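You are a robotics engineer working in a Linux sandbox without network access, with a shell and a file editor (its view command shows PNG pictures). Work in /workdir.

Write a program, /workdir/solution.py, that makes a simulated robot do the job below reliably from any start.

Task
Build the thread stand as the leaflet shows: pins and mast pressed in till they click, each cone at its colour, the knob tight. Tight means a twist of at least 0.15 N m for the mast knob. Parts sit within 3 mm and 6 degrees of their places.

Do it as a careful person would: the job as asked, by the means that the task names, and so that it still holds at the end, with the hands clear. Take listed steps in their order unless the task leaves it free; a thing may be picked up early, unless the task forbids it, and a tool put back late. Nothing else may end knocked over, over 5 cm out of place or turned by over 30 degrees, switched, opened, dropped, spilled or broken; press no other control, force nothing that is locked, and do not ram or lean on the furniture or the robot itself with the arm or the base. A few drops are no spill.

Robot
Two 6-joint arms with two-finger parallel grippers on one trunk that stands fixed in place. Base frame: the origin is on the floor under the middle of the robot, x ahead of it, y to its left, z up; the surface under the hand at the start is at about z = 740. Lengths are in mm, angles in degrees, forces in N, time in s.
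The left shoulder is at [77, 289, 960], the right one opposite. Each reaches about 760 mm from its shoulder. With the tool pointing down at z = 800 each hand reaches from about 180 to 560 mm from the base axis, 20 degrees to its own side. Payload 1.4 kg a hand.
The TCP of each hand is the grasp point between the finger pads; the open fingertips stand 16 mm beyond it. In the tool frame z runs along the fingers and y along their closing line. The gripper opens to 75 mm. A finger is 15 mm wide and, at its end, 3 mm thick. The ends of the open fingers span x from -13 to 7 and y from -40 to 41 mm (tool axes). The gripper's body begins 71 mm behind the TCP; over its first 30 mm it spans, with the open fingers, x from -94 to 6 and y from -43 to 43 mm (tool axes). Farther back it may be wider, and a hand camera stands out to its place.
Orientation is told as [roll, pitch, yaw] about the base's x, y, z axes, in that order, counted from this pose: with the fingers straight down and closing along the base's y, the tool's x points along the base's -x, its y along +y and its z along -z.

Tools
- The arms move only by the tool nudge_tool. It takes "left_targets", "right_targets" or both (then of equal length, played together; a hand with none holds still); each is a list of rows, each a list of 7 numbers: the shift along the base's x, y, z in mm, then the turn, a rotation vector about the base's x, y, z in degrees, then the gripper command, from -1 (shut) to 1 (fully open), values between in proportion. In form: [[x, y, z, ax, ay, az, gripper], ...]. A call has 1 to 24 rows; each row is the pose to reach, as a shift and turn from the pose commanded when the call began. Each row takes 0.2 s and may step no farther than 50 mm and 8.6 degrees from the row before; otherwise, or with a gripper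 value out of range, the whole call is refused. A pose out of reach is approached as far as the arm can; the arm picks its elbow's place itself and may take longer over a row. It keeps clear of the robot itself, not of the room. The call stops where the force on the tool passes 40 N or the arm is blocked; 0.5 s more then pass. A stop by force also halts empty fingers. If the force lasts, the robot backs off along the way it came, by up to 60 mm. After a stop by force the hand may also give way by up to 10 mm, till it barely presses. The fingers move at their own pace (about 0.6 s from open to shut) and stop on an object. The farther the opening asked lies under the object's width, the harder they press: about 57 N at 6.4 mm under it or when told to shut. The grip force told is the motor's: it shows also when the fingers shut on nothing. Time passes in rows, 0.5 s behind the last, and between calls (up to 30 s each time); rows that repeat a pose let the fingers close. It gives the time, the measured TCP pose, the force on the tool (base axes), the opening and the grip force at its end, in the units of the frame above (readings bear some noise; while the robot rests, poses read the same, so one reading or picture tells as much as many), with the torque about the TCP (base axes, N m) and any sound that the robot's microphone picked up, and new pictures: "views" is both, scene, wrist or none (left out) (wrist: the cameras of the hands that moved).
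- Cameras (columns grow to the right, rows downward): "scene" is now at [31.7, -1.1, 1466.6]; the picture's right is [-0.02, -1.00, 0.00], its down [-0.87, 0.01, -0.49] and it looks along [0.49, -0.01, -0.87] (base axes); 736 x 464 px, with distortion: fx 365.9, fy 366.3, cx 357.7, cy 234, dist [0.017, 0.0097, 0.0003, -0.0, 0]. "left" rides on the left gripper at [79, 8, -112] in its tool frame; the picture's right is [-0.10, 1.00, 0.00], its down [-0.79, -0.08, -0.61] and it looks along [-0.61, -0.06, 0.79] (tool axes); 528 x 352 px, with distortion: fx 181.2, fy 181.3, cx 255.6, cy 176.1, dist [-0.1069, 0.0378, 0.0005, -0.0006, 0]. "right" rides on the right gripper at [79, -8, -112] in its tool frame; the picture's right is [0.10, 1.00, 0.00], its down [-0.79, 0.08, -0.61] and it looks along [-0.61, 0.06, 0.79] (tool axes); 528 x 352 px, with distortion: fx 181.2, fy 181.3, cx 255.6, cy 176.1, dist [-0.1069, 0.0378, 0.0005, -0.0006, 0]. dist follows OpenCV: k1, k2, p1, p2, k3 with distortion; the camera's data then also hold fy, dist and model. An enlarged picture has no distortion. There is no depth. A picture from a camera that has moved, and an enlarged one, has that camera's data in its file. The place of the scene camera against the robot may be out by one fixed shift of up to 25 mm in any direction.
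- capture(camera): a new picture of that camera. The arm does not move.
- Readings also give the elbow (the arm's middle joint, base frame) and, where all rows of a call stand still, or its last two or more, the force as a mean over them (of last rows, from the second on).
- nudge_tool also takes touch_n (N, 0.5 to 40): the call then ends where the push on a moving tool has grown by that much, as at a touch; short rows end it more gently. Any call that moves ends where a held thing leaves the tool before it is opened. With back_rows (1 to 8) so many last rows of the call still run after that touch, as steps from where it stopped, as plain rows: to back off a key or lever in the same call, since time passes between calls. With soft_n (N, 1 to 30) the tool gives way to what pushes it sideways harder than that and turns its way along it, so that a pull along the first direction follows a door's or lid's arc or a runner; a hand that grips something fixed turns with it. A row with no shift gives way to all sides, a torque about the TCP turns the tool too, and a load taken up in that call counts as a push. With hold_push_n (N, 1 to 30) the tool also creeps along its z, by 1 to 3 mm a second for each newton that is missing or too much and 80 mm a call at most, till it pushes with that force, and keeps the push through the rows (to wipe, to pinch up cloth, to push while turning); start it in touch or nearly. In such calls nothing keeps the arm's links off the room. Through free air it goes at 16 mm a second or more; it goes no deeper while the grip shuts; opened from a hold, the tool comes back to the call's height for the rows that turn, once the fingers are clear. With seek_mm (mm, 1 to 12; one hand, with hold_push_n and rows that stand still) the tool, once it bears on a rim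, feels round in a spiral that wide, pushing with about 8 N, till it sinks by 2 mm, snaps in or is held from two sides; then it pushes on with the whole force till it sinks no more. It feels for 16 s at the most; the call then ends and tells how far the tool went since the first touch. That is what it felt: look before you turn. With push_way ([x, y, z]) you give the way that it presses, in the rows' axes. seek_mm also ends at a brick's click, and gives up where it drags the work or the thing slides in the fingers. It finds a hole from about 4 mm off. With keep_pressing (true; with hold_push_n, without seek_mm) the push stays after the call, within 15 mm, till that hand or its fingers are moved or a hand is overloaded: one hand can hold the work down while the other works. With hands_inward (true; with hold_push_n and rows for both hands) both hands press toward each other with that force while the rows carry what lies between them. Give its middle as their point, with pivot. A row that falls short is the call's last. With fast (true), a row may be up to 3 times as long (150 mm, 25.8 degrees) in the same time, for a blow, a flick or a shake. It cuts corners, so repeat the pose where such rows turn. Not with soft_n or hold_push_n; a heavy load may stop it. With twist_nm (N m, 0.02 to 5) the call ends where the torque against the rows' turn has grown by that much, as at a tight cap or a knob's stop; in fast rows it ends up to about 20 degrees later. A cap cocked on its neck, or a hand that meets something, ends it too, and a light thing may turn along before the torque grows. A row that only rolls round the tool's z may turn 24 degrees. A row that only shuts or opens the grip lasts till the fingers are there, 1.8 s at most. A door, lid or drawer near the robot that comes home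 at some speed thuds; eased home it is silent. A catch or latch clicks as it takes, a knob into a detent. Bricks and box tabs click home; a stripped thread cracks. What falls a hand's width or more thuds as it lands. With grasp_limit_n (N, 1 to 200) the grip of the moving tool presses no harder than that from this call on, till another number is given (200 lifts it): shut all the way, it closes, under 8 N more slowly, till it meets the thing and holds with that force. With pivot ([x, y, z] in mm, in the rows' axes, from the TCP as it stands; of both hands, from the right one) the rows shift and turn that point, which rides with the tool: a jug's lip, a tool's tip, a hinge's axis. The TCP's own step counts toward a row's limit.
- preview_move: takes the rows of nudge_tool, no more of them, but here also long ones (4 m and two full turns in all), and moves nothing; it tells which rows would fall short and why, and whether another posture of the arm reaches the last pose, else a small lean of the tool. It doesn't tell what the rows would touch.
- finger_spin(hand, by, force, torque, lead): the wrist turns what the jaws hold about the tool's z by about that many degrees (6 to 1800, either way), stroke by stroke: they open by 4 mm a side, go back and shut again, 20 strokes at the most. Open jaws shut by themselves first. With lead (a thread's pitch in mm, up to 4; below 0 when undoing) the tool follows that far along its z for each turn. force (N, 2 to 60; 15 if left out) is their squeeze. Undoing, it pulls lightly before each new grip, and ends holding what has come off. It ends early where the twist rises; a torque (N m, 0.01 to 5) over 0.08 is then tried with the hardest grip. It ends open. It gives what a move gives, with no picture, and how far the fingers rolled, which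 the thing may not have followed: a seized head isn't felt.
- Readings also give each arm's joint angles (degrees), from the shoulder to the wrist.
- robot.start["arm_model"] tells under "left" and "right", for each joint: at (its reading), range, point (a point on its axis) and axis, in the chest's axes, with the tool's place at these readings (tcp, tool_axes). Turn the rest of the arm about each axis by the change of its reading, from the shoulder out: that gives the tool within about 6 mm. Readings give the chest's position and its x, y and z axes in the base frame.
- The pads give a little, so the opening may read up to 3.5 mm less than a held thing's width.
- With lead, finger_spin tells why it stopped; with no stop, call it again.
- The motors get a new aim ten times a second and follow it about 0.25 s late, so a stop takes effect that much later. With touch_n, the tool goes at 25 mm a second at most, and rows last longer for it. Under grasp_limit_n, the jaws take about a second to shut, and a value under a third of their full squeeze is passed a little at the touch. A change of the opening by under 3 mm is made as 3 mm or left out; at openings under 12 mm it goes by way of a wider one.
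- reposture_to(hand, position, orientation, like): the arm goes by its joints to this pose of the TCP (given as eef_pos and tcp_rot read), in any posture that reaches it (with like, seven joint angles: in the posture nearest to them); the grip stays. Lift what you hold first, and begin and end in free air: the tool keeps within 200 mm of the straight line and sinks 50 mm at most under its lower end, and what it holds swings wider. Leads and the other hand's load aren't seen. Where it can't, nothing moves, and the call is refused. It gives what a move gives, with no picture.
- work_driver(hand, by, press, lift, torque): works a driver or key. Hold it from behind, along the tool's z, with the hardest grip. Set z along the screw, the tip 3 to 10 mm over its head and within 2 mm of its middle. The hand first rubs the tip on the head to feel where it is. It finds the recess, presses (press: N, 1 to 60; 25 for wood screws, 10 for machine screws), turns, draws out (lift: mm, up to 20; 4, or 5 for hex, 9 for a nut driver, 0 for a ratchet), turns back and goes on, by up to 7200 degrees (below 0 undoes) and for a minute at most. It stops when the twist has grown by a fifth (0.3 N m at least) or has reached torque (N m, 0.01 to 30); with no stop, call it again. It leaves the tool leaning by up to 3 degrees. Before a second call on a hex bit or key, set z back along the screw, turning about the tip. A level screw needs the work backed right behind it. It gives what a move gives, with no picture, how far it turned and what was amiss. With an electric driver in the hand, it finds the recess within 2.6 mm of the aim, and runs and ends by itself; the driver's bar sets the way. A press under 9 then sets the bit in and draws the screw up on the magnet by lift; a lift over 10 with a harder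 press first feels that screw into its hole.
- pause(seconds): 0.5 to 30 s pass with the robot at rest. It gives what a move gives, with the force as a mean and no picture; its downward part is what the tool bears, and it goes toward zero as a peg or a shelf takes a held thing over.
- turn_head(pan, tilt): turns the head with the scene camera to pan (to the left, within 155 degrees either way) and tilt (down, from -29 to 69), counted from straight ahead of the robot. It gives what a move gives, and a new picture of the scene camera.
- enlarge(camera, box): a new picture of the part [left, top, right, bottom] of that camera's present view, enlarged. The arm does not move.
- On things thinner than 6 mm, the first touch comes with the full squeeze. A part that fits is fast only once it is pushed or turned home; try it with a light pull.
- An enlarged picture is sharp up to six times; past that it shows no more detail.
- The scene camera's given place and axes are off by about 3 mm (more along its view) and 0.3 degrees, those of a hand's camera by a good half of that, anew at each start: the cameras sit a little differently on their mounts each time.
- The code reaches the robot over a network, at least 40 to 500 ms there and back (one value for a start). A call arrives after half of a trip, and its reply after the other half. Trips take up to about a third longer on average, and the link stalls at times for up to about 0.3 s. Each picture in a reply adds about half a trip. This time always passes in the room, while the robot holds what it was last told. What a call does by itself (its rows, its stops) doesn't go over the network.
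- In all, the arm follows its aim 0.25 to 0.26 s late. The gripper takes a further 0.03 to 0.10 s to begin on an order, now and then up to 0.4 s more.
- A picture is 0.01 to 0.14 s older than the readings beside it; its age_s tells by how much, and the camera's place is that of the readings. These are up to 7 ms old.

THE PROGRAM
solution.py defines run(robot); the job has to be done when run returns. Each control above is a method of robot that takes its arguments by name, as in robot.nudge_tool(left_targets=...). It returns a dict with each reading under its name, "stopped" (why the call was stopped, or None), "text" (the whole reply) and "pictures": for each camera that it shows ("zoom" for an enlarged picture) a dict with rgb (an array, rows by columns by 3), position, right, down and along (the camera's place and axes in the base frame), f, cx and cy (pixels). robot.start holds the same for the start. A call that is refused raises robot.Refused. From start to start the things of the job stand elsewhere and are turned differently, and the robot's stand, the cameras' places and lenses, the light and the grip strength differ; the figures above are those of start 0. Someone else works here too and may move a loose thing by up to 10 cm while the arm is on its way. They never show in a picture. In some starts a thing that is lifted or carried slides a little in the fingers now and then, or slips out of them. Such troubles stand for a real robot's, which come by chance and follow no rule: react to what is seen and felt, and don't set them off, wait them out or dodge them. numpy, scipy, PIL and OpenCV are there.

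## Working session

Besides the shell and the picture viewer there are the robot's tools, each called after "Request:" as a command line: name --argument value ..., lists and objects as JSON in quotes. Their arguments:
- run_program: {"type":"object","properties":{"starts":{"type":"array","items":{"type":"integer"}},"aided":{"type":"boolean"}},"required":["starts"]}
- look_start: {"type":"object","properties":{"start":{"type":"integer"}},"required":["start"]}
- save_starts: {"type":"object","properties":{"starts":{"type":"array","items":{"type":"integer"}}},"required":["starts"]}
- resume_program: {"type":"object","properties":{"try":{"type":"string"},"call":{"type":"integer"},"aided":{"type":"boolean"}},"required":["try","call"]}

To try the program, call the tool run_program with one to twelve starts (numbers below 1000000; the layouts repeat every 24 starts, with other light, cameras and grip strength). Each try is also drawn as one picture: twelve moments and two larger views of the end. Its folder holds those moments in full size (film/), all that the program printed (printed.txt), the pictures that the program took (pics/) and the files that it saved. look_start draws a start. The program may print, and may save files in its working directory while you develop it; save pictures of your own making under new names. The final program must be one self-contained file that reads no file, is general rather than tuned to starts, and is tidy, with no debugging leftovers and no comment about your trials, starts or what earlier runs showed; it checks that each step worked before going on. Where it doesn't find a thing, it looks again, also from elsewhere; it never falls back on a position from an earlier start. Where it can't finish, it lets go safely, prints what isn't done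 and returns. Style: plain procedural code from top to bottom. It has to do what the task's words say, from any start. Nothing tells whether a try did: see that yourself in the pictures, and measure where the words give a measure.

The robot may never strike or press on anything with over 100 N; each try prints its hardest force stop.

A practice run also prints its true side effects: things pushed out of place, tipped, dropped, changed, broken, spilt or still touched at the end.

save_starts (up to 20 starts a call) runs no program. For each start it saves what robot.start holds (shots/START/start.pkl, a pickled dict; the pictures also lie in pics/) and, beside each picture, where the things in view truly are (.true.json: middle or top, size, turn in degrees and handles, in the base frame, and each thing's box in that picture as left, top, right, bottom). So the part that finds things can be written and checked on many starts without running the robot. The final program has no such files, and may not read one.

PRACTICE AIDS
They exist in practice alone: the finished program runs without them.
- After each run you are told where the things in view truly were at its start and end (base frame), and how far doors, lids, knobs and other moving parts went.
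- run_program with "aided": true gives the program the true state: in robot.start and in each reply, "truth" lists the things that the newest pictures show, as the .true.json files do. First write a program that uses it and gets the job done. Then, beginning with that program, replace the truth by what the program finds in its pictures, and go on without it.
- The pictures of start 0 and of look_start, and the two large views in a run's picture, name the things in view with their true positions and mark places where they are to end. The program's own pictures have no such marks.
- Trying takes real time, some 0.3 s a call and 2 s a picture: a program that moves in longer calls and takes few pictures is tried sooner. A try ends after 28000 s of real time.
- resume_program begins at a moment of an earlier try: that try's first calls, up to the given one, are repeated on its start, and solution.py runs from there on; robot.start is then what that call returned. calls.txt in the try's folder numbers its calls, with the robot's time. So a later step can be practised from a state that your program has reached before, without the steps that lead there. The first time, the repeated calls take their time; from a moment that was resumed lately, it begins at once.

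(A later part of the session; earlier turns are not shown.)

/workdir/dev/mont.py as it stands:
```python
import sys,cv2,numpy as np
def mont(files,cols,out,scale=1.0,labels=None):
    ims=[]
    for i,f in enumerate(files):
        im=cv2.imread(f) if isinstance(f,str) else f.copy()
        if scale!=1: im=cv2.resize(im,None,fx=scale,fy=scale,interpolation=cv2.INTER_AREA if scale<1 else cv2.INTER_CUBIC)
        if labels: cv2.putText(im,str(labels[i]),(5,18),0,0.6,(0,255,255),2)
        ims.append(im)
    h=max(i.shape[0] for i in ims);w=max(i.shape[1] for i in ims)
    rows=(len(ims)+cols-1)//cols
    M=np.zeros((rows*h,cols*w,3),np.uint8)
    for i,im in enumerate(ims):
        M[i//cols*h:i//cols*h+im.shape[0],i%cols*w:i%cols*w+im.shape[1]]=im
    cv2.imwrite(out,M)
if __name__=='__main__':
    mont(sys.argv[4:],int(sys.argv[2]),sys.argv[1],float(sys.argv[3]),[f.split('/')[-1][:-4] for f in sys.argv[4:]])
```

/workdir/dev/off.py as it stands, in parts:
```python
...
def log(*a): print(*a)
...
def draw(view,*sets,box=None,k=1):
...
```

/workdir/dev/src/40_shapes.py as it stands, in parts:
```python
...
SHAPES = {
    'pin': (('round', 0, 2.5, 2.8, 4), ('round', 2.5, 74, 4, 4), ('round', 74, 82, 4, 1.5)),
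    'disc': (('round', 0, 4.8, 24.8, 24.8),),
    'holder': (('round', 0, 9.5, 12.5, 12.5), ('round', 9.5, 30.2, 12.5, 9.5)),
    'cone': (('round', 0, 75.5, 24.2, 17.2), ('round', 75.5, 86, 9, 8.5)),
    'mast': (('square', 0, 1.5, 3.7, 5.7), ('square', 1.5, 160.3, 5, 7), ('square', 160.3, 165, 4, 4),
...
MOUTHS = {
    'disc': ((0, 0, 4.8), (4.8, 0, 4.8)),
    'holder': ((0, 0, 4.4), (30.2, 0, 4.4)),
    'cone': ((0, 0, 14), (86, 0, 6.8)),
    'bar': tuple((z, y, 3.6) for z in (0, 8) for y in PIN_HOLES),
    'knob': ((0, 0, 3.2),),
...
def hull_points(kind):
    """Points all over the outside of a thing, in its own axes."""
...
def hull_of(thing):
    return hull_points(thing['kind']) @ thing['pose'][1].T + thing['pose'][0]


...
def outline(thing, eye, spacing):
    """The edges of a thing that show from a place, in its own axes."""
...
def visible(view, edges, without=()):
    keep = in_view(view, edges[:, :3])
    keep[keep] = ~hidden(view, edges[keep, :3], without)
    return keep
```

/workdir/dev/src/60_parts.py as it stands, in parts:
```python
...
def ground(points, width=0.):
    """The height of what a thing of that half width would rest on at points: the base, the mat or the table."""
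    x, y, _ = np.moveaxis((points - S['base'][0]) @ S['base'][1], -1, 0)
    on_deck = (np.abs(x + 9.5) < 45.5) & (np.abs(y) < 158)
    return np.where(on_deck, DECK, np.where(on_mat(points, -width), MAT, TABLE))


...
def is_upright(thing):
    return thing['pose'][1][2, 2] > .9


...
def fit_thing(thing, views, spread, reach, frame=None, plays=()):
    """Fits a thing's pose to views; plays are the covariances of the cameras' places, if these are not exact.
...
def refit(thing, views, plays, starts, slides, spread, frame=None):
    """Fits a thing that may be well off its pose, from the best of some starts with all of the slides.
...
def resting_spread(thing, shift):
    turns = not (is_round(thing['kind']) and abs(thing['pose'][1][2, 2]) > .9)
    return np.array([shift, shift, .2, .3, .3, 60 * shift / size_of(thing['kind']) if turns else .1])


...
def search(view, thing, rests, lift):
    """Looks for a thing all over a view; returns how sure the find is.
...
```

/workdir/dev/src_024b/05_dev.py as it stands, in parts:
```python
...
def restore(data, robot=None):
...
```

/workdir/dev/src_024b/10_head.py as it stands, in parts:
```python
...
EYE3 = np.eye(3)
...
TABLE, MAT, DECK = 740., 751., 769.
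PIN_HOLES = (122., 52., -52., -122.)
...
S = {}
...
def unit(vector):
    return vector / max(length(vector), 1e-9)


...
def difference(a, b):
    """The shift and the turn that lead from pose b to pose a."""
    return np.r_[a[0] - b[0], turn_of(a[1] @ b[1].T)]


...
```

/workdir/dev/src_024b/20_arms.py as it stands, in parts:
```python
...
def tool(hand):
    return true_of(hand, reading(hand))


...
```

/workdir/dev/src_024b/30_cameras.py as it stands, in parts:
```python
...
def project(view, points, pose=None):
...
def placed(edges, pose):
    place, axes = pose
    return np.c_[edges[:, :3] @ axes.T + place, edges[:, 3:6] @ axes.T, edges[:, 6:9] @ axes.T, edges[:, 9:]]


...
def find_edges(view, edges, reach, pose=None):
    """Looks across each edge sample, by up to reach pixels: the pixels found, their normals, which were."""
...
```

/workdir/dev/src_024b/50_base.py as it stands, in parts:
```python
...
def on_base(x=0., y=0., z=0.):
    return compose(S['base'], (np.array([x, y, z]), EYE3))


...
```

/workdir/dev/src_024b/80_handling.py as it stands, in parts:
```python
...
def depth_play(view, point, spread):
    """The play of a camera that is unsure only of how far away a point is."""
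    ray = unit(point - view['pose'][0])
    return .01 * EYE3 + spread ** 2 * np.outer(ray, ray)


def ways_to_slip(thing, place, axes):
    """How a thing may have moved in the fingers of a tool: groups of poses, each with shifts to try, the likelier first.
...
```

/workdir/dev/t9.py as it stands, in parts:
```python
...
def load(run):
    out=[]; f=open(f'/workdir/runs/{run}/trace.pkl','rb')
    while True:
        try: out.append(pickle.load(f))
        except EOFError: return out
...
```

```bash
cd /workdir/runs/024_start24; ls | grep -v "^[0-9]\{4\}_" | head; cat printed.txt | head; grep -n "PLAN \(yellow\|green\|red\|blue\)" -A22 log.txt | grep -v "locate\|head \|travel" | cut -c1-250 | head -60; cd ../../dev; python3 k9.py
```

```text
calls.txt
film
film.png
log.txt
pics
printed.txt
solution.py
trace.pkl
The thread stand is built.
382:[438 682s] ==== PLAN blue left 7.67 from [150. 249. -29.] up to [   0. -122.    5.] last grip [-3.2  0.  50.1] tilt 38 margin 75 J [ 5. 52. 77.  9. 92.  5.] > tilt 38 margin 52 J [44. 53. 67. 19. 89.  1.] cpu 43
387-[441 693s] take blue [ 1.5 -0.4 -2.2  0.1  0.2  0. ] 0.68 ev 0.91 w 54.2
388-[442 695s] settle left 1 [0.9 0.7 0. ] -0.25 [0.1 0.3 0.3]
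389-[445 701s] settle left 2 [0.4 0.4 0. ] 0.67 [0.1 0.6 0.3]
390-[446 704s] shut left at [628.6 264.4 789.5] miss [ 2.6  0.3  1.7 -0.2 -1.2 -0.2] F [0.7, 0.0, 3.6] T [0.1, 0.07, 0.03] w 38.6 g 13.1
394-[452 711s] held blue [ 0.6 -0.  -2.   0.2  3.2 -0.2] 0.67 ev 0.7 w 38.6
395-[452 711s] say offer 0 0
398-[456 717s] settle left 2 [-0.2 -0.1  0. ] -0.35 [ 0.4  0.  -0.1]
399-[457 721s] lowered left at [ 478.6 -105.3  828.3] miss [ 1.5  0.1  4.  -0.6 -0.2  0.2] F [0.0, 0.1, 1.1] T [0.03, 0.04, 0.0] w 38.6 g 12.4
401-[463 733s] say inspect blue 0.77 0.67 [ 1.6 -0.4 -0.   0.1 -0.2  0. ] True
402-[463 733s] say DONE blue [ 1.6 -0.4 -0. ]
403:[463 733s] ==== PLAN red left 7.12 from [-34. 215. -18.] up to [  0. -52.   5.] last grip [-3.1  0.8 50.5] tilt 30 margin 126 J [ 10.  22. 123.   1.  87.  -3.] > tilt 30 margin 65 J [38. 48. 74. 25. 86. -5.] cpu 46
406-[466 740s] take red [ 1.4 -1.1  0.5 -0.6 -1.  -0. ] 0.7 ev 0.96 w 55.0
407-[467 742s] settle left 1 [0.1 0.2 0. ] 0.46 [0.1 0.1 0. ]
408-[470 749s] settle left 2 [ 0.1 -0.1  0. ] 1.29 [ 0.3  0.7 -0.1]
409-[471 751s] shut left at [441.  231.2 800.6] miss [ 0.   0.2 -1.2 -0.3 -0.7  0.1] F [0.4, -0.1, 0.3] T [0.03, 0.01, 0.02] w 38.6 g 12.2
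414-[477 758s] held red [ 2.3 -0.4 -1.4  0.6  3.3 -0.4] 0.61 ev 0.71 w 38.6
415-[477 758s] say offer 0 0
417-[479 761s] settle left 0 [ 0.2 -1.   0. ] 0.58 [-0.1 -0.3 -0.1]
418-[480 765s] lowered left at [475.2 -35.4 823. ] miss [-0.5 -1.2 -0.  -0.1  0.2 -0. ] F [0.1, 0.0, -0.6] T [-0.02, 0.04, -0.02] w 38.6 g 11.6
420-[486 776s] say inspect red 0.79 0.67 [ 2.4 -0.  -0.   0.1 -0.2  0. ] True
421-[486 776s] say DONE red [ 2.4 -0.  -0. ]
422:[486 776s] ==== PLAN green left 7.1 from [149. 331. -29.] up to [-0. 52.  5.] last grip [-3.2  0.  50.5] tilt 30 margin 42 J [-5. 58. 62. 26. 87. -3.] > tilt 30 margin 123 J [29. 36. 95. 16. 89.  0.] cpu 49
427-[489 783s] take green [ 1.6  0.7 -2.1  0.1  0.2  0. ] 0.66 ev 0.9 w 55.0
428-[490 786s] settle left 1 [-0.9  0.8  0. ] -0.61 [ 0.5  0.1 -0.3]
429-[495 795s] settle left 4 [-0.8 -0.1  0. ] -0.35 [ 0.5  1.2 -0.3]
430-[496 797s] shut left at [629.7 347.3 791.9] miss [ 3.8 -0.1  3.6 -0.4 -1.8  0.3] F [-0.7, -0.8, -1.0] T [0.0, -0.03, 0.0] w 37.1 g 14.3
434-[502 804s] held green [ 2.9 -0.5  5.1  0.3  1.4 -0.2] 0.65 ev 0.8 w 35.5
435-[502 804s] say replan [ 1.9 -0.9  9.5 -1.3 -2.9  0. ] [0.5]
436-[502 804s] say offer 0 0
438-[505 809s] settle left 1 [0.2 0.7 0. ] -0.42 [0.4 0.2 0.2]
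439-[506 813s] lowered left at [478.1  69.2 835.7] miss [ 1.   1.1  1.9 -0.5 -0.1 -0. ] F [-0.5, 0.0, 0.7] T [0.03, 0.03, 0.02] w 35.5 g 15.1
441-[512 823s] say inspect green 0.75 0.65 [ 1.7 -0.2 -0.   0.   0.1 -0. ] True
442-[512 823s] say DONE green [ 1.7 -0.2 -0. ]
443:[512 823s] ==== PLAN yellow left 7.02 from [-33. 320. -18.] up to [ -0. 122.   5.] last grip [-3.2  0.  50.5] tilt 30 margin 121 J [ -5.  22. 125.  -0.  87.  -3.] > tilt 30 margin 146 J [ 19.  31. 103.  15.  77. -22.] cpu 50
446-[515 828s] take yellow [ 0.8 -0.6  0.4 -0.3 -0.5 -0. ] 0.67 ev 0.95 w 54.6
447-[519 835s] settle left 4 [ 0.  -0.4  0. ] 0.79 [-0.   0.2 -0.4]
448-[521 840s] settle left 1 [-0.7  0.3  0. ] 0.92 [-0.   0.3 -0.4]
449-[522 842s] shut left at [442.1 334.  800.7] miss [-0.3 -0.6 -1.2  0.  -0.3  0.3] F [0.8, -0.2, 0.9] T [0.02, 0.05, 0.02] w 38.2 g 8.9
453-[528 848s] held yellow [ 2.2  0.1 -1.7  0.   3.3 -0. ] 0.59 ev 0.72 w 38.2
454-[528 848s] say offer 0 0
456-[532 855s] settle left 2 [ 0.8 -0.7  0. ] 1.15 [-0.3 -0.5 -0.5]
457-[533 858s] lowered left at [475.6 141.1 822.6] miss [ 0.6  1.2  0.  -0.1  0.4  0.6] F [0.7, 0.0, 0.2] T [-0.01, 0.04, 0.02] w 37.8 g 15.7
459-[538 867s] say inspect yellow 0.81 0.67 [ 1.7  0.6  0.   0.   0.1 -0. ] True
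460-[538 867s] say DONE yellow [1.7 0.6 0. ]
461-[540 867s] say inspect mast 0.87 0.88 [ 0.3  0.1 -0.1 -0.2 -0.2 -0.1] False
462-[540 867s] ==== PLAN mast right 11.15 from [-188. -312.  -18.] up to [  0.   0. -12.] last grip [ -0.   -1.5 112.8] tilt 23 margin 103 J [ 21.  14. 125.  54. 110. -68.] > tilt 23 margin 8 J [ 24.  53.  61.  60.  68. 115.] cpu 51
465-[544 875s] take mast [-1.1 -0.2  0.5  0.   0.3  1.1] 0.83 ev 0.93 w 24.2
60
right 16 foot miss [ 0.4 -0. ] [1.8 0.7] z 0.1 0.7 done [ 1.1 -0.4] [1.4 0.9] done-miss [ 0.8 -0.4] [1.  0.9] final-done [-0.3  0.2] [0.3 0.1]
left 44 foot miss [ 0.5 -0.3] [1.  0.9] z 1.3 1.6 done [1.7 0.2] [1.  0.8] done-miss [1.2 0.5] [0.9 0.9] final-done [0.1 0.1] [0.6 0.2]
radius [0.9 1.5 2.  2.6 3.1 4.1]
[[-2.5 -1.5 -0.9 -0.8 -0.7 -0.3 -0.1  0.   0.2  0.3  0.4  0.6  0.9  1.   1.2  1.4  1.4  1.7  1.9  2. ]
 [ 0.4 -0.7 -0.6 -0.1 -1.3 -0.7 -1.  -1.6 -0.4 -0.6  0.6  0.2 -1.1 -0.1 -1.1 -0.2 -1.4 -0.4  1.4 -1.5]
 [-0.4 -0.7 -0.7  3.9 -0.  -0.5  3.4  1.9 -0.2  1.2  0.1  1.5 -0.9  0.6  3.2  0.2  4.9  4.  -0.7 -0.1]
 [ 0.2 -0.7  0.4  1.4  2.4  1.5  2.4  2.4  1.1  0.9  2.1  2.   3.1  2.9  2.5  2.8  1.6  1.6  1.3  1.8]
 [ 0.9 -0.1 -1.   1.2 -0.   1.5 -0.6 -1.2  1.   1.3 -0.1 -0.4 -0.1  0.3  0.4 -0.3 -0.1 -0.4  1.  -1.7]
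 [ 0.3 -1.2  0.   1.3  1.7  3.3  2.2  2.1  1.1  0.8  1.9  2.   2.7  2.5  2.3  2.7  2.4  1.4  1.2  1.3]
 [ 1.1  0.1 -0.9  1.3  0.3  0.4 -0.3 -1.   1.   1.3  0.1 -0.4  0.1  0.4  0.5 -0.2  0.1  0.   1.1 -1.6]]
```

```bash
cd /workdir/runs/024_start24; ls 0477_* 0486_* 0466_*; cd ../../dev; python3 mont.py /tmp/a.png 2 1.0 ../runs/024_start24/0477_held.jpg ../runs/024_start24/0477_heldH.jpg ../runs/024_start24/0486_inspect.jpg ../runs/024_start24/0466_take.jpg; grep -h "held \(yellow\|green\|red\|blue\)" ../runs/02[34]_*/log.txt | awk '{ $1="";$2=""; print }' | head -70 | cut -c1-80
```

```text
0466_take.jpg
0466_take.pkl
0477_held.jpg
0477_held.pkl
0477_heldH.jpg
0486_inspect.jpg
0486_inspect.pkl
0486_survey.jpg
0486_survey.pkl
  held red [ 4. 0.3 -0.2 -0.4 2.7 0.3] 0.72 ev 0.65 w 39.6
  held blue [-1.8 0. -3.2 -0.1 2.2 0.1] 0.89 ev 0.61 w 38.2
  held yellow [ 1. 0.8 -1.6 -0.3 0.7 0.1] 0.63 ev 0.46 w 38.7
  held green [-1.2 0.9 0.4 0.2 -0.1 0.2] 0.85 ev 0.0 w 34.9
  held green [-2.2 0.6 -0.2 -0.1 7.1 0.1] 0.85 ev 0.7 w 36.8
  held blue [-1.5 0.3 -2.6 0. -0. -0. ] 0.74 ev 0.79 w 37.3
  held red [-0.8 -0.1 -0.8 0. 0.5 -0. ] 0.79 ev 0.65 w 38.3
  held green [ 0.1 0.5 1. -0.3 -2.4 0.3] 0.7 ev 0.8 w 35.3
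  held yellow [-4.1 0.4 -0.6 0.3 -0.5 0.4] 0.91 ev 0.61 w 37.0
  held yellow [-4.5 0.3 -7.9 -0.2 24.6 0.8] 0.9 ev 0.87 w 37.6
  held yellow [ 0.2 0.5 0.7 -0. 0.2 -0.2] 0.93 ev 0.84 w 37.6
  held yellow [ 0.1 -0.9 -0.4 0.3 -0. -1. ] 0.89 ev 0.79 w 34.0
  held red [ 0.3 0.6 -1. -0.2 1. 0.2] 0.67 ev 0.57 w 40.3
  held green [-1.2 -1. -1.7 0.7 -1.9 -0.5] 0.68 ev 0.79 w 35.9
  held yellow [ 0.2 1.6 -0.6 -0.1 1.4 0.1] 0.64 ev 0.66 w 40.0
  held blue [-0.6 0.5 -0.7 0.2 -0.1 0.1] 0.75 ev 0.0 w 39.0
  held blue [-0.7 -0.1 -0.3 0.1 -0.5 -0.3] 0.9 ev 0.62 w 36.1
  held red [ 0.3 0.2 -1.1 0. 0.1 -0. ] 0.74 ev 0.67 w 38.1
  held green [-1.7 -1.1 0.8 0.3 -0. -0.4] 0.67 ev 0.64 w 38.1
  held yellow [ 1. -0. -1.6 0.2 1.8 -0.1] 0.7 ev 0.7 w 37.4
  held blue [-2.7 -0.9 0.7 0.1 -1.5 -0.2] 0.83 ev 0.81 w 34.8
  held red [-1.3 0.7 -1.2 -0.2 2.3 0.2] 0.7 ev 0.59 w 40.0
  held green [ 0.2 0.3 -3.1 -0. 1.6 0. ] 0.7 ev 0.73 w 38.0
  held blue [-2. -0.2 -1.5 0.2 -1.3 -0.4] 0.83 ev 0.5 w 36.5
  held yellow [-0. 0.3 0.3 0.2 0.3 0.3] 0.9 ev 0.48 w 36.0
  held yellow [-0.6 0.3 -1.1 -0.4 0.7 1.1] 0.77 ev 0.66 w 37.0
  held red [-2.6 -0.1 -1.5 0.2 -1. -0.2] 0.7 ev 0.59 w 39.8
  held yellow [ 0.6 0.9 -1.8 -0.2 2.1 0.1] 0.79 ev 0.74 w 38.2
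  held blue [-2. -0. -0.1 -0.2 1.3 0.3] 0.91 ev 0.73 w 36.3
  held green [-2.4 0.2 -0.2 0.2 1.2 0.1] 0.86 ev 0.0 w 41.7
  held green [-0.2 0.1 -0.9 -0.1 0.1 0.3] 0.89 ev 0.69 w 36.7
  held red [-0. -0.7 -0.2 0.2 1.2 -0.2] 0.68 ev 0.71 w 37.7
  held green [ 0.3 -0.1 -1. 0.2 2. -0.2] 0.76 ev 0.64 w 39.8
  held yellow [ 0.5 0.3 -1.9 0.1 -0.3 -0.1] 0.68 ev 0.72 w 38.6
  held blue [-0.9 0.7 -0.9 -0.2 0.1 0.3] 0.8 ev 0.79 w 34.0
  held blue [ 2.2 0.4 -2. 0.2 2.4 -0.1] 0.66 ev 0.7 w 37.4
  held red [ 0.8 -0. -0.5 0. -0.9 -0. ] 0.61 ev 0.65 w 40.2
  held green [ 6.4 0.6 -8.1 -0.3 9.3 0.2] 0.55 ev 0.8 w 39.2
  held yellow [ 3.8 -0.4 -3.8 0.4 3.7 -0.2] 0.67 ev 0.71 w 37.8
  held blue [ 0.6 -0. -2. 0.2 3.2 -0.2] 0.67 ev 0.7 w 38.6
  held red [ 2.3 -0.4 -1.4 0.6 3.3 -0.4] 0.61 ev 0.71 w 38.6
  held green [ 2.9 -0.5 5.1 0.3 1.4 -0.2] 0.65 ev 0.8 w 35.5
  held yellow [ 2.2 0.1 -1.7 0. 3.3 -0. ] 0.59 ev 0.72 w 38.2
  held red [ 1.6 -0. -0.8 -0. 1.8 0. ] 0.75 ev 0.62 w 39.3
  held yellow [ 0.6 0.7 -1.6 -0.3 -1.4 0.2] 0.67 ev 0.69 w 39.6
  held green [-1.8 -2.9 -0.3 1.3 1.2 -1.3] 0.64 ev 0.76 w 35.6
  held blue [-0.3 0.2 0.3 -0.1 0. 0.1] 0.75 ev 0.79 w 36.3
  held blue [-3.5 1.2 -2.3 -0.4 -0.9 0.4] 0.6 ev 0.74 w 36.4
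  held red [0. 0. 0. 0. 0. 0.] 0.42 ev 0.67 w 40.0
  held green [ 0.4 -0.2 0.3 0.2 0.7 -0.1] 0.7 ev 0.75 w 37.6
  held yellow [ 0.9 0.3 -0.7 0.1 2.1 -0. ] 0.64 ev 0.73 w 38.6
  held blue [ 1.6 -0.3 0.1 0. 0.7 -0. ] 0.66 ev 0.71 w 37.0
  held red [-0.6 -1. -1.1 0.2 0.5 -0.2] 0.75 ev 0.68 w 37.6
  held green [ 0.2 -0.7 0.5 0.5 0.4 -0.4] 0.74 ev 0.72 w 37.0
  held yellow [-0.4 -0.2 -0.8 0.5 1.1 -0.3] 0.62 ev 0.74 w 39.9
  held red [ 0.6 -0.1 -3.3 0. 3.5 -0. ] 0.67 ev 0.53 w 39.6
  held green [-0.4 -0. -1.6 0.3 0.9 -0.2] 0.68 ev 0.55 w 40.3
  held yellow [-0.2 0.3 -1.8 -0.4 0.9 0.3] 0.68 ev 0.68 w 38.0
  held blue [-0.3 0.2 -0.6 -0.2 0.1 0.2] 0.7 ev 0.61 w 39.6
  held blue [ 0.5 -0. -2.5 -0.4 1. 0.2] 0.58 ev 0.62 w 40.9
  held blue [ 0.7 0.2 -0.5 -0.2 2.1 0.1] 0.63 ev 0.69 w 37.1
  held red [ 2.3 -0.1 -1. 0.2 2.8 -0.1] 0.62 ev 0.65 w 40.3
  held green [-2.7 -0.1 -0.2 0.2 -2.1 -0.1] 0.65 ev 0.71 w 36.6
  held yellow [ 1.6 -0.4 -0.3 0.2 1.2 -0.1] 0.61 ev 0.69 w 39.8
  held red [ 0.2 -0.3 -1.4 -0.1 0.8 0.1] 0.75 ev 0.67 w 38.6
  held green [ 1.2 0.5 -2.7 0.2 1.9 -0.1] 0.64 ev 0.64 w 38.3
  held yellow [-0.4 0.4 -1.3 0.2 0.6 -0.1] 0.65 ev 0.68 w 38.3
  held blue [ 0.6 0.7 -1.1 0.1 2.2 -0. ] 0.64 ev 0.72 w 38.6
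  held blue [-0.3 0. -1.8 0. 0.1 -0. ] 0.59 ev 0.6 w 38.9
```

View /tmp/a.png

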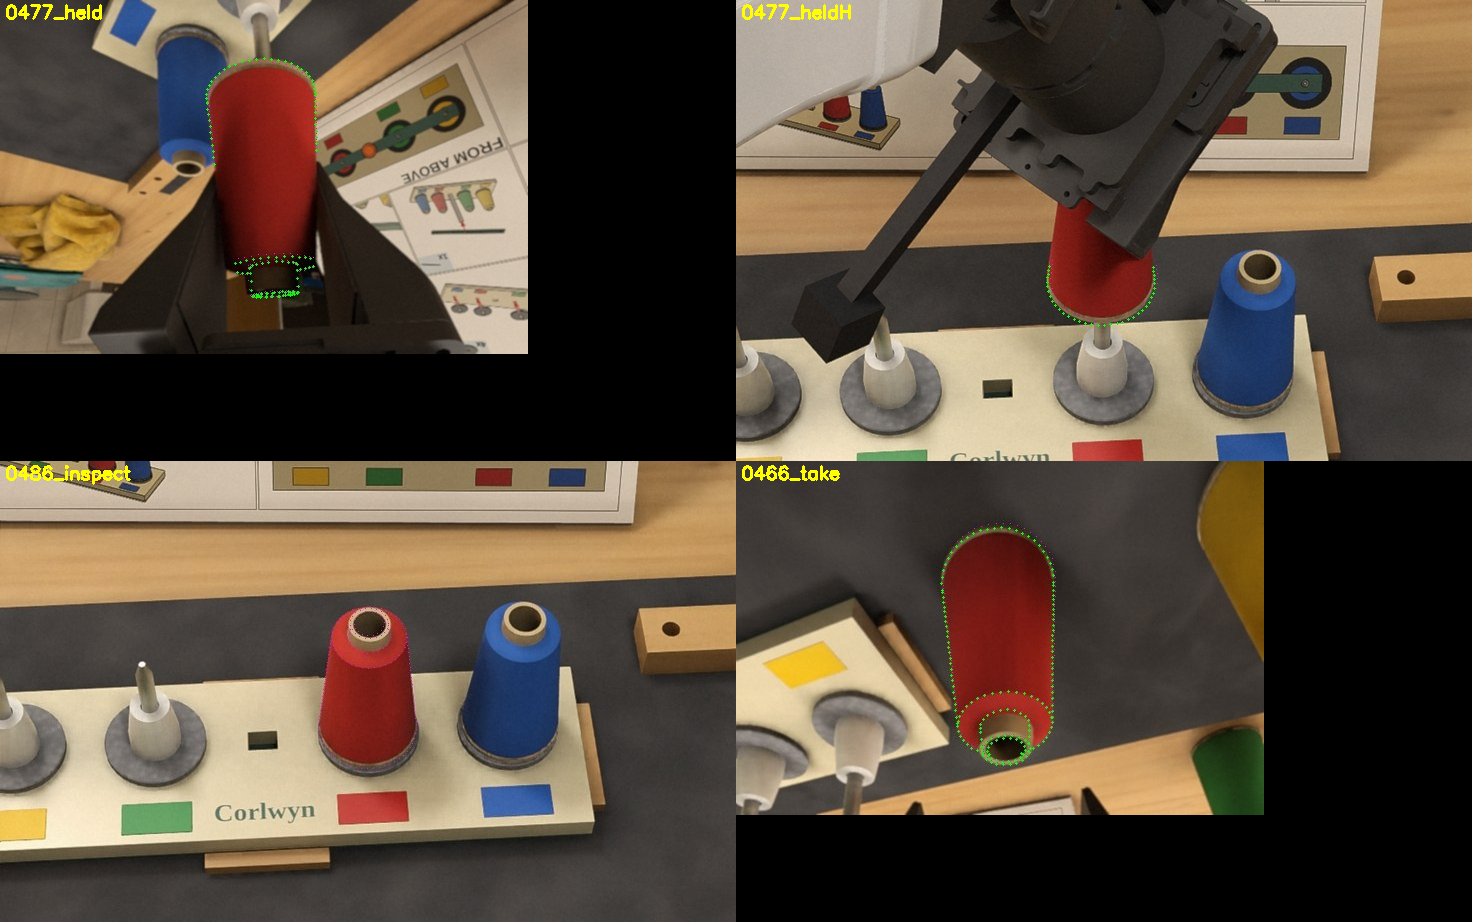

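```bash
cd /workdir/dev; cat > c1.py <<'E'
from off import *
import re
# residuals of each cone edge family in hand views of cones standing on the mat (z fixed, upright)
R={}
files=[]
for run in sorted(glob.glob('/workdir/runs/02[34]_start*')):
    for l in open(run+'/log.txt'):
        m=re.match(r'\[(\d+) \d+s\] take (yellow|green|red|blue)',l)
        if m: files.append(f'{run}/{int(m[1]):04d}_take.pkl')
print(len(files))
ims=[]
for f in files[::2]:
    v,t=restore(f)
    if not is_upright(t): continue
    t['pose']=(np.r_[t['pose'][0][:2],ground(t['pose'][0],24)],EYE3)
    if t['pose'][0][2]!=MAT: continue
    p0=t['pose']
    for r in (5,2.5): t['pose'],sh=fit_thing(t,[v],(3,3,.01,.01,.01,.01),r)
    e=outline(t,v['pose'][0],1.5); e=e[visible(v,placed(e,t['pose']),[t])]; E=placed(e,t['pose'])
    px,n,ok=find_edges(v,E,3); d=((px-project(v,E[:,:3]))*n).sum(1)*np.linalg.norm(E[:,:3]-v['pose'][0],axis=1)/v['f']
    rad=np.hypot(e[:,0],e[:,1]); ring=np.abs(e[:,8])<.1
    eye=unit((v['pose'][0]-t['pose'][0])*[1,1,0]); c=e[:,3:6]@eye
    for key in set(zip(e[ring,2].round(1),rad[ring].round(1))):
        k=ring&(e[:,2].round(1)==key[0])&(rad.round(1)==key[1])&ok
        for nm,kk in (('near',c>.6),('side',np.abs(c)<.6),('far',c<-.6)):
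            if (k&kk).sum()>2: R.setdefault((float(key[0]),float(key[1]),nm),[]).append(np.median(d[k&kk]))
    for lo,hi in ((0,20),(20,50),(50,75),(76,86)):
        k=~ring&(e[:,2]>lo)&(e[:,2]<hi)&ok
        if k.sum()>3: R.setdefault((lo,hi,'flank'),[]).append(np.mean(d[k]))
    R.setdefault((0,0,'dx'),[]).append((t['pose'][0]-p0[0])[0]); R.setdefault((0,0,'dy'),[]).append((t['pose'][0]-p0[0])[1])
    if len(ims)<3: ims.append(draw(v,box=hull_of(t)))
for k in sorted(R): print(k,len(R[k]),round(np.median(R[k]),2),round(np.std(R[k]),2))
cv2.imwrite('/tmp/a.png',np.hstack([cv2.resize(i,(int(i.shape[1]*600/i.shape[0]),600)) for i in ims]))
E
python3 c1.py; python3 - <<'E'
import json
for t in json.load(open('/workdir/shots/0/pics/000_scene.true.json')) if isinstance(json.load(open('/workdir/shots/0/pics/000_scene.true.json')),list) else json.load(open('/workdir/shots/0/pics/000_scene.true.json'))['things']:
    if 'cone' in t['name']: print(t)
E
```

```text
74
(0, 0, 'dx') 30 -0.26 0.98
(0, 0, 'dy') 30 -0.55 0.75
(0, 20, 'flank') 29 0.05 0.17
(0.0, 24.2, 'near') 28 -0.24 0.32
(0.0, 24.2, 'side') 29 -0.16 0.16
(20, 50, 'flank') 30 0.05 0.16
(50, 75, 'flank') 30 0.06 0.14
(75.5, 9.0, 'near') 25 0.18 0.56
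(75.5, 9.0, 'side') 27 -0.13 0.45
(75.5, 17.2, 'far') 30 0.02 0.43
(75.5, 17.2, 'near') 29 0.15 0.31
(75.5, 17.2, 'side') 30 0.03 0.2
(76, 86, 'flank') 30 0.61 0.21
(86.0, 6.8, 'far') 30 -0.4 0.41
(86.0, 6.8, 'near') 28 0.86 0.57
(86.0, 6.8, 'side') 29 0.36 0.38
(86.0, 8.5, 'far') 27 -0.07 0.57
(86.0, 8.5, 'near') 30 -0.07 0.29
(86.0, 8.5, 'side') 30 0.06 0.3
{'name': 'cone holder', 'centre': [385.0, -202.0, 766.0], 'size': [25.0, 25.0, 30.0], 'yaw': 66.0, 'tilt': 0, 'foot_top_z': [751.0, 781.0], 'box': [438, 240, 452, 256]}
{'name': 'yellow overlock cone', 'centre': [458.0, 329.0, 793.0], 'size': [48.0, 48.0, 85.0], 'yaw': -73.0, 'tilt': 0, 'foot_top_z': [751.0, 836.0], 'box': [180, 199, 213, 234]}
{'name': 'cone holder', 'centre': [391.0, -382.0, 755.0], 'size': [25.0, 25.0, 30.0], 'yaw': -22.0, 'tilt': 0, 'foot_top_z': [740.0, 770.0], 'box': [519, 239, 535, 253]}
{'name': 'green overlock cone', 'centre': [640.0, 340.0, 782.0], 'size': [48.0, 48.0, 85.0], 'yaw': 162.0, 'tilt': 0, 'foot_top_z': [740.0, 825.0], 'box': [194, 136, 223, 171]}
{'name': 'cone holder', 'centre': [299.0, -211.0, 766.0], 'size': [25.0, 25.0, 30.0], 'yaw': -110.0, 'tilt': 0, 'foot_top_z': [751.0, 781.0], 'box': [448, 279, 462, 294]}
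{'name': 'red overlock cone', 'centre': [456.0, 225.0, 793.0], 'size': [48.0, 48.0, 85.0], 'yaw': 18.0, 'tilt': 0, 'foot_top_z': [751.0, 836.0], 'box': [233, 214, 260, 227]}
{'name': 'cone holder', 'centre': [248.0, -213.0, 766.0], 'size': [25.0, 25.0, 30.0], 'yaw': 172.0, 'tilt': 0, 'foot_top_z': [751.0, 781.0], 'box': [452, 304, 467, 319]}
{'name': 'blue overlock cone', 'centre': [640.0, 258.0, 782.0], 'size': [48.0, 48.0, 85.0], 'yaw': 178.0, 'tilt': 0, 'foot_top_z': [740.0, 825.0], 'box': [230, 136, 247, 162]}
```

View /tmp/a.png

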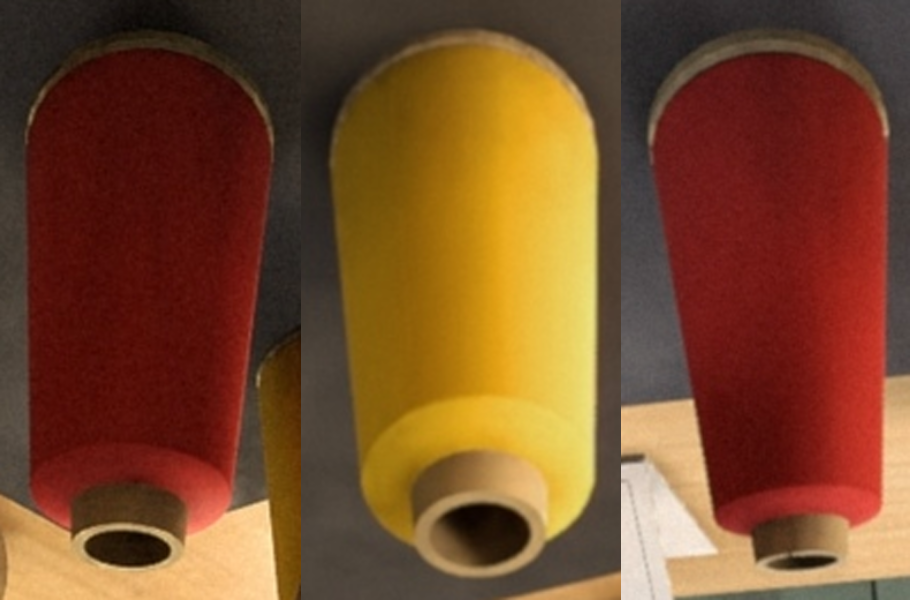

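```bash
cd /workdir/dev; cat > c2.py <<'E'
from off import *
import re,off
files=[]
for run in sorted(glob.glob('/workdir/runs/02[34]_start*')):
    for l in open(run+'/log.txt'):
        m=re.match(r'\[(\d+) \d+s\] take (yellow|green|red|blue)',l)
        if m: files.append(f'{run}/{int(m[1]):04d}_take.pkl')
D=[]
for f in files[::2]:
    v,t=restore(f)
    if not is_upright(t): continue
    t['pose']=(np.r_[t['pose'][0][:2],ground(t['pose'][0],24)],EYE3)
    if t['pose'][0][2]==MAT: D.append((dict(S),v,t))
def test(shape,mouth):
  SHAPES['cone']=shape; MOUTHS['cone']=((0,0,14),(shape[-1][2],0,mouth)); hull_points.cache_clear(); R={}; SH=[]
  for s,v,t in D:
    S.clear(); S.update(s); p0=t['pose']
    for r in (5,2.5): t['pose'],sh=fit_thing(t,[v],(3,3,.01,.01,.01,.01),r)
    SH.append(sh)
    e=outline(t,v['pose'][0],1.5); e=e[visible(v,placed(e,t['pose']),[t])]; E=placed(e,t['pose'])
    px,n,ok=find_edges(v,E,3); d=((px-project(v,E[:,:3]))*n).sum(1)*np.linalg.norm(E[:,:3]-v['pose'][0],axis=1)/v['f']
    rad=np.hypot(e[:,0],e[:,1]); ring=np.abs(e[:,8])<.1
    eye=unit((v['pose'][0]-t['pose'][0])*[1,1,0]); c=e[:,3:6]@eye
    for key in set(zip(e[ring,2].round(1),rad[ring].round(1))):
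        k=ring&(e[:,2].round(1)==key[0])&(rad.round(1)==key[1])&ok
        for nm,kk in (('near',c>.6),('side',np.abs(c)<.6),('far',c<-.6)):
            if (k&kk).sum()>2: R.setdefault((float(key[0]),float(key[1])),{}).setdefault(nm,[]).append(np.median(d[k&kk]))
    for lo,hi in ((0,20),(20,50),(50,74),(76,86)):
        k=~ring&(e[:,2]>lo)&(e[:,2]<hi)&ok
        if k.sum()>3: R.setdefault((99,99),{}).setdefault(lo,[]).append(np.mean(d[k]))
    R.setdefault((100,0),{}).setdefault('along',[]).append(-(t['pose'][0]-p0[0])@eye)
    t['pose']=p0
  print(shape,mouth,'share',np.mean(SH).round(3))
  for k in sorted(R): print('   ',k,{n:round(float(np.median(x)),2) for n,x in R[k].items()})
test((('round',0,75.5,24.2,17.2),('round',75.5,86,9,8.5)),6.8)
test((('round',0,75,24.1,17.3),('round',75,85,9.6,9.1)),7.2)
test((('round',0,75,24.1,17.3),('round',75,85,9.8,8.9)),7.3)
E
python3 c2.py
```

```text
(('round', 0, 75.5, 24.2, 17.2), ('round', 75.5, 86, 9, 8.5)) 6.8 share 0.666
    (0.0, 24.2) {'near': -0.24, 'side': -0.16}
    (75.5, 9.0) {'near': 0.18, 'side': -0.13}
    (75.5, 17.2) {'near': 0.15, 'side': 0.03, 'far': 0.02}
    (86.0, 6.8) {'near': 0.86, 'side': 0.36, 'far': -0.4}
    (86.0, 8.5) {'near': -0.07, 'side': 0.06, 'far': -0.07}
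    (99, 99) {0: 0.05, 20: 0.05, 50: 0.06, 76: 0.61}
    (100, 0) {'along': -0.19}
(('round', 0, 75, 24.1, 17.3), ('round', 75, 85, 9.6, 9.1)) 7.2 share 0.725
    (0.0, 24.1) {'near': 0.01, 'side': 0.01}
    (75.0, 9.6) {'near': 0.01, 'side': -0.3}
    (75.0, 17.3) {'near': -0.13, 'side': 0.05, 'far': 0.26}
    (85.0, 7.2) {'near': 0.03, 'side': 0.08, 'far': 0.02}
    (85.0, 9.1) {'near': 0.29, 'side': 0.4, 'far': -0.65}
    (99, 99) {0: 0.14, 20: 0.09, 50: 0.03, 76: 0.37}
    (100, 0) {'along': 0.02}
(('round', 0, 75, 24.1, 17.3), ('round', 75, 85, 9.8, 8.9)) 7.3 share 0.694
    (0.0, 24.1) {'near': -0.02, 'side': 0.03}
    (75.0, 9.8) {'side': -0.35, 'near': -0.11}
    (75.0, 17.3) {'near': -0.07, 'side': 0.05, 'far': 0.23}
    (85.0, 7.3) {'near': 0.01, 'side': -0.0, 'far': -0.02}
    (85.0, 8.9) {'near': -0.4, 'side': 0.52, 'far': -0.58}
    (99, 99) {0: 0.14, 20: 0.12, 50: 0.05, 76: 0.41}
    (100, 0) {'along': 0.07}
```

```bash
cd /workdir/dev; head -n -3 c2.py > c2b.py; cat >> c2b.py <<'E'
test((('round',0,75,24.1,17.4),('round',75,85,9.6,9.6)),7.2)
test((('round',0,75,24.1,17.4),('round',75,85,9.8,9.5)),7.2)
test((('round',0,74.6,24.1,17.4),('round',74.6,84.7,9.8,9.6)),7.2)
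E
python3 c2b.py
```

```text
(('round', 0, 75, 24.1, 17.4), ('round', 75, 85, 9.6, 9.6)) 7.2 share 0.775
    (0.0, 24.1) {'near': -0.0, 'side': 0.02}
    (75.0, 9.6) {'near': 0.01, 'side': -0.36}
    (75.0, 17.4) {'near': -0.09, 'side': -0.05, 'far': 0.1}
    (85.0, 7.2) {'near': 0.09, 'side': 0.09, 'far': 0.03}
    (85.0, 9.6) {'near': 0.01, 'side': 0.01, 'far': -0.1}
    (99, 99) {0: 0.15, 20: 0.08, 50: -0.02, 76: 0.22}
    (100, 0) {'along': 0.18}
(('round', 0, 75, 24.1, 17.4), ('round', 75, 85, 9.8, 9.5)) 7.2 share 0.782
    (0.0, 24.1) {'near': -0.01, 'side': 0.03}
    (75.0, 9.8) {'side': -0.34, 'near': -0.11}
    (75.0, 17.4) {'near': -0.09, 'side': -0.05, 'far': 0.11}
    (85.0, 7.2) {'near': 0.08, 'side': 0.09, 'far': 0.03}
    (85.0, 9.5) {'near': 0.06, 'side': 0.09, 'far': -0.06}
    (99, 99) {0: 0.15, 20: 0.08, 50: -0.01, 76: 0.16}
    (100, 0) {'along': 0.14}
(('round', 0, 74.6, 24.1, 17.4), ('round', 74.6, 84.7, 9.8, 9.6)) 7.2 share 0.765
    (0.0, 24.1) {'near': -0.12, 'side': 0.24}
    (74.6, 9.8) {'side': -0.33, 'near': -0.15}
    (74.6, 17.4) {'near': -0.08, 'side': 0.05, 'far': 0.21}
    (84.7, 7.2) {'near': 0.1, 'side': 0.13, 'far': -0.02}
    (84.7, 9.6) {'near': 0.09, 'side': 0.02, 'far': -0.13}
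    (99, 99) {0: 0.21, 20: 0.16, 50: 0.06, 76: 0.19}
    (100, 0) {'along': 0.78}
```

```bash
cd /workdir/dev; grep -n "75\.5\|76\.5\|86" src/[1-9]*.py | cut -c1-170; cat > c3.py <<'E'
from off import *
import re
NEW=((('round',0,75,24.15,17.4),('round',75,85,9.8,9.5)),((0,0,14),(85,0,7.2))); OLD=(SHAPES['cone'],MOUTHS['cone'])
def use(m): SHAPES['cone'],MOUTHS['cone']=m; hull_points.cache_clear()
note=lambda *a:None
import off; off.note=note
A=[]
for run in sorted(glob.glob('/workdir/runs/02[34]_start*')):
    held={}
    for l in open(run+'/log.txt'):
        m=re.match(r'\[(\d+) \d+s\] (held|say inspect|say DONE) (yellow|green|red|blue)',l)
        if not m: continue
        if m[2]=='held': held[m[3]]=f'{run}/{int(m[1]):04d}_held.pkl'
        if m[2]=='say inspect': ins=f'{run}/{int(m[1]):04d}_inspect.pkl'
        if m[2]=='say DONE':
            row=[]
            for M in (OLD,NEW):
                use(M); v,_=restore(ins); t=[p for p in S['parts'] if p.get('colour')==m[3]][0]
                goal=on_base(0,PIN_HOLES[list(S['labels']).index(m[3])],4.8); t['pose']=goal
                p,sh=fit_thing(t,[v],resting_spread(t,2.),3.5); row+=[*(p[0]-goal[0])[:2],sh]
            for M in (OLD,NEW):
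                use(M); v,t=restore(held[m[3]]); h=v['camera']; fr=tool(h); p0=t['pose']
                views=[v]+[S['second']]*(S['second'] is not None); plays=[depth_play(v,p0[0],2.),.4*EYE3][:len(views)]
                starts,slides=ways_to_slip(t,*fr)[0]
                sh=refit(t,views,plays,starts,slides,(2,1,2,.7,3,.7),fr); row+=[*difference(t['pose'],p0)[[0,1,2,4]],sh]
            A.append(row+[h=='left'])
A=np.array(A); np.save('/tmp/c3.npy',A); np.set_printoptions(precision=2)
print(len(A)); print('head old',A[:,:3].mean(0),A[:,:3].std(0),'new',A[:,3:6].mean(0),A[:,3:6].std(0))
print('held old',A[:,6:11].mean(0),A[:,6:11].std(0),'new',A[:,11:16].mean(0),A[:,11:16].std(0))
d=A[:,11:13]-A[:,6:8]; print('new offset minus held change',(A[:,3:5]-d).mean(0),(A[:,3:5]-d).std(0))
E
time python3 c3.py
```

```text
src/40_shapes.py:10:    'cone': (('round', 0, 75.5, 24.2, 17.2), ('round', 75.5, 86, 9, 8.5)),
src/40_shapes.py:12:             ('round', 165, 176.5, 3, 3)),
src/40_shapes.py:30:    'cone': ((0, 0, 14), (86, 0, 6.8)),
src/60_parts.py:99:    return rim, out, (thing['kind'] == 'cone') & ((heights < 3) | (heights > 76.5))
src/60_parts.py:126:    shares = (ring(tinted, 75.5, 14), 1 - ring(tinted, height, 3)) if top else (1 - ring(tinted, 0, 18), 1 - ring(tinted, 0, 7))
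60
head old [1.43 0.05 0.69] [1.17 0.89 0.03] new [1.63 0.08 0.84] [1.13 0.89 0.03]
held old [-0.64  0.44  0.92  0.73  0.7 ] [1.35 1.22 1.56 1.44 0.09] new [-0.71  0.46  1.17  0.6   0.75] [1.35 1.21 1.57 1.12 0.1 ]
new offset minus held change [1.7  0.06] [1.11 0.91]
real	1m9.342s
user	1m7.896s
sys	0m0.271s
```

```bash
cd /workdir/dev; cat > c4.py <<'E'
import glob,re,numpy as np,sys
np.set_printoptions(precision=2,suppress=True,linewidth=200)
num=lambda s:np.array([float(x) for x in re.findall(r'-?\d+\.?\d*',s)])
A=[]
for f in sorted(glob.glob('/workdir/runs/02[34]_*/log.txt')):
    for l in open(f):
        if 'PLAN' in l: tilt=float(re.findall(r'tilt (\d+)',l)[1]); gz=num(l.split('grip')[1])[2]
        if 'lowered' in l: low=(l.split()[3],num(l.split('miss')[1].split('F')[0]),num(l.split('F')[1].split('T')[0]))
        m=re.search(r'\] held (yellow|green|red|blue) (\[.*\])',l)
        if m: held=num(m[2])
        m=re.search(r'DONE (yellow|green|red|blue) (\[.*\])',l)
        if m:
            foot=low[1][:2]+np.radians([-low[1][4],low[1][3]])*gz
            A.append(np.r_[num(m[2])[:2]-foot,foot,held,low[1][2],tilt,gz,low[0]=='left',low[2]])
A=np.array(A); names='dx dy fx fy hx hy hz hr hp hw zmiss tilt gz left Fx Fy Fz'.split()
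for i,n in enumerate(names): print(n,A[:,i].mean().round(2),A[:,i].std().round(2),'corr dx',np.corrcoef(A[:,0],A[:,i])[0,1].round(2),'dy',np.corrcoef(A[:,1],A[:,i])[0,1].round(2))
print(A[:,0].reshape(-1,4).round(1).T)
E
python3 c4.py
```

```text
dx 1.09 0.96 corr dx 1.0 dy 0.05
dy 0.29 0.95 corr dx 0.05 dy 1.0
fx 0.45 1.24 corr dx -0.46 dy 0.0
fy -0.23 0.87 corr dx -0.15 dy -0.51
hx 0.16 1.73 corr dx 0.34 dy -0.07
hy 0.01 0.64 corr dx -0.05 dy 0.06
hz -1.12 1.58 corr dx -0.3 dy -0.0
hr 0.06 0.3 corr dx 0.17 dy -0.04
hp 1.09 1.94 corr dx 0.06 dy -0.18
hw -0.04 0.32 corr dx -0.06 dy -0.03
zmiss 0.94 1.51 corr dx -0.08 dy 0.15
tilt 41.75 12.76 corr dx -0.18 dy -0.12
gz 52.42 5.21 corr dx -0.14 dy 0.06
left 0.73 0.44 corr dx 0.21 dy 0.42
Fx -1.1 1.14 corr dx 0.16 dy 0.2
Fy 0.13 0.86 corr dx 0.1 dy 0.3
Fz 1.83 1.71 corr dx -0.24 dy -0.13
[[ 1.   0.7  1.8  1.2 -0.2  0.9  0.8  0.5 -0.1  1.4  0.7  1.3  2.5  1.1 -0.6]
 [ 1.7  1.6  0.7 -1.   2.7  0.2  1.3  1.8  3.1  1.3  1.1  2.4  1.3  1.2  2.2]
 [ 0.6 -0.2  0.3  2.3  2.5 -2.2  1.4  1.3  0.6  0.6  2.2  1.9  1.2 -0.1  1.5]
 [-0.9  0.2  1.1  0.8  1.7  1.1  1.4  2.7  1.5  0.9  1.2  1.4  1.1  1.9  1.1]]
```

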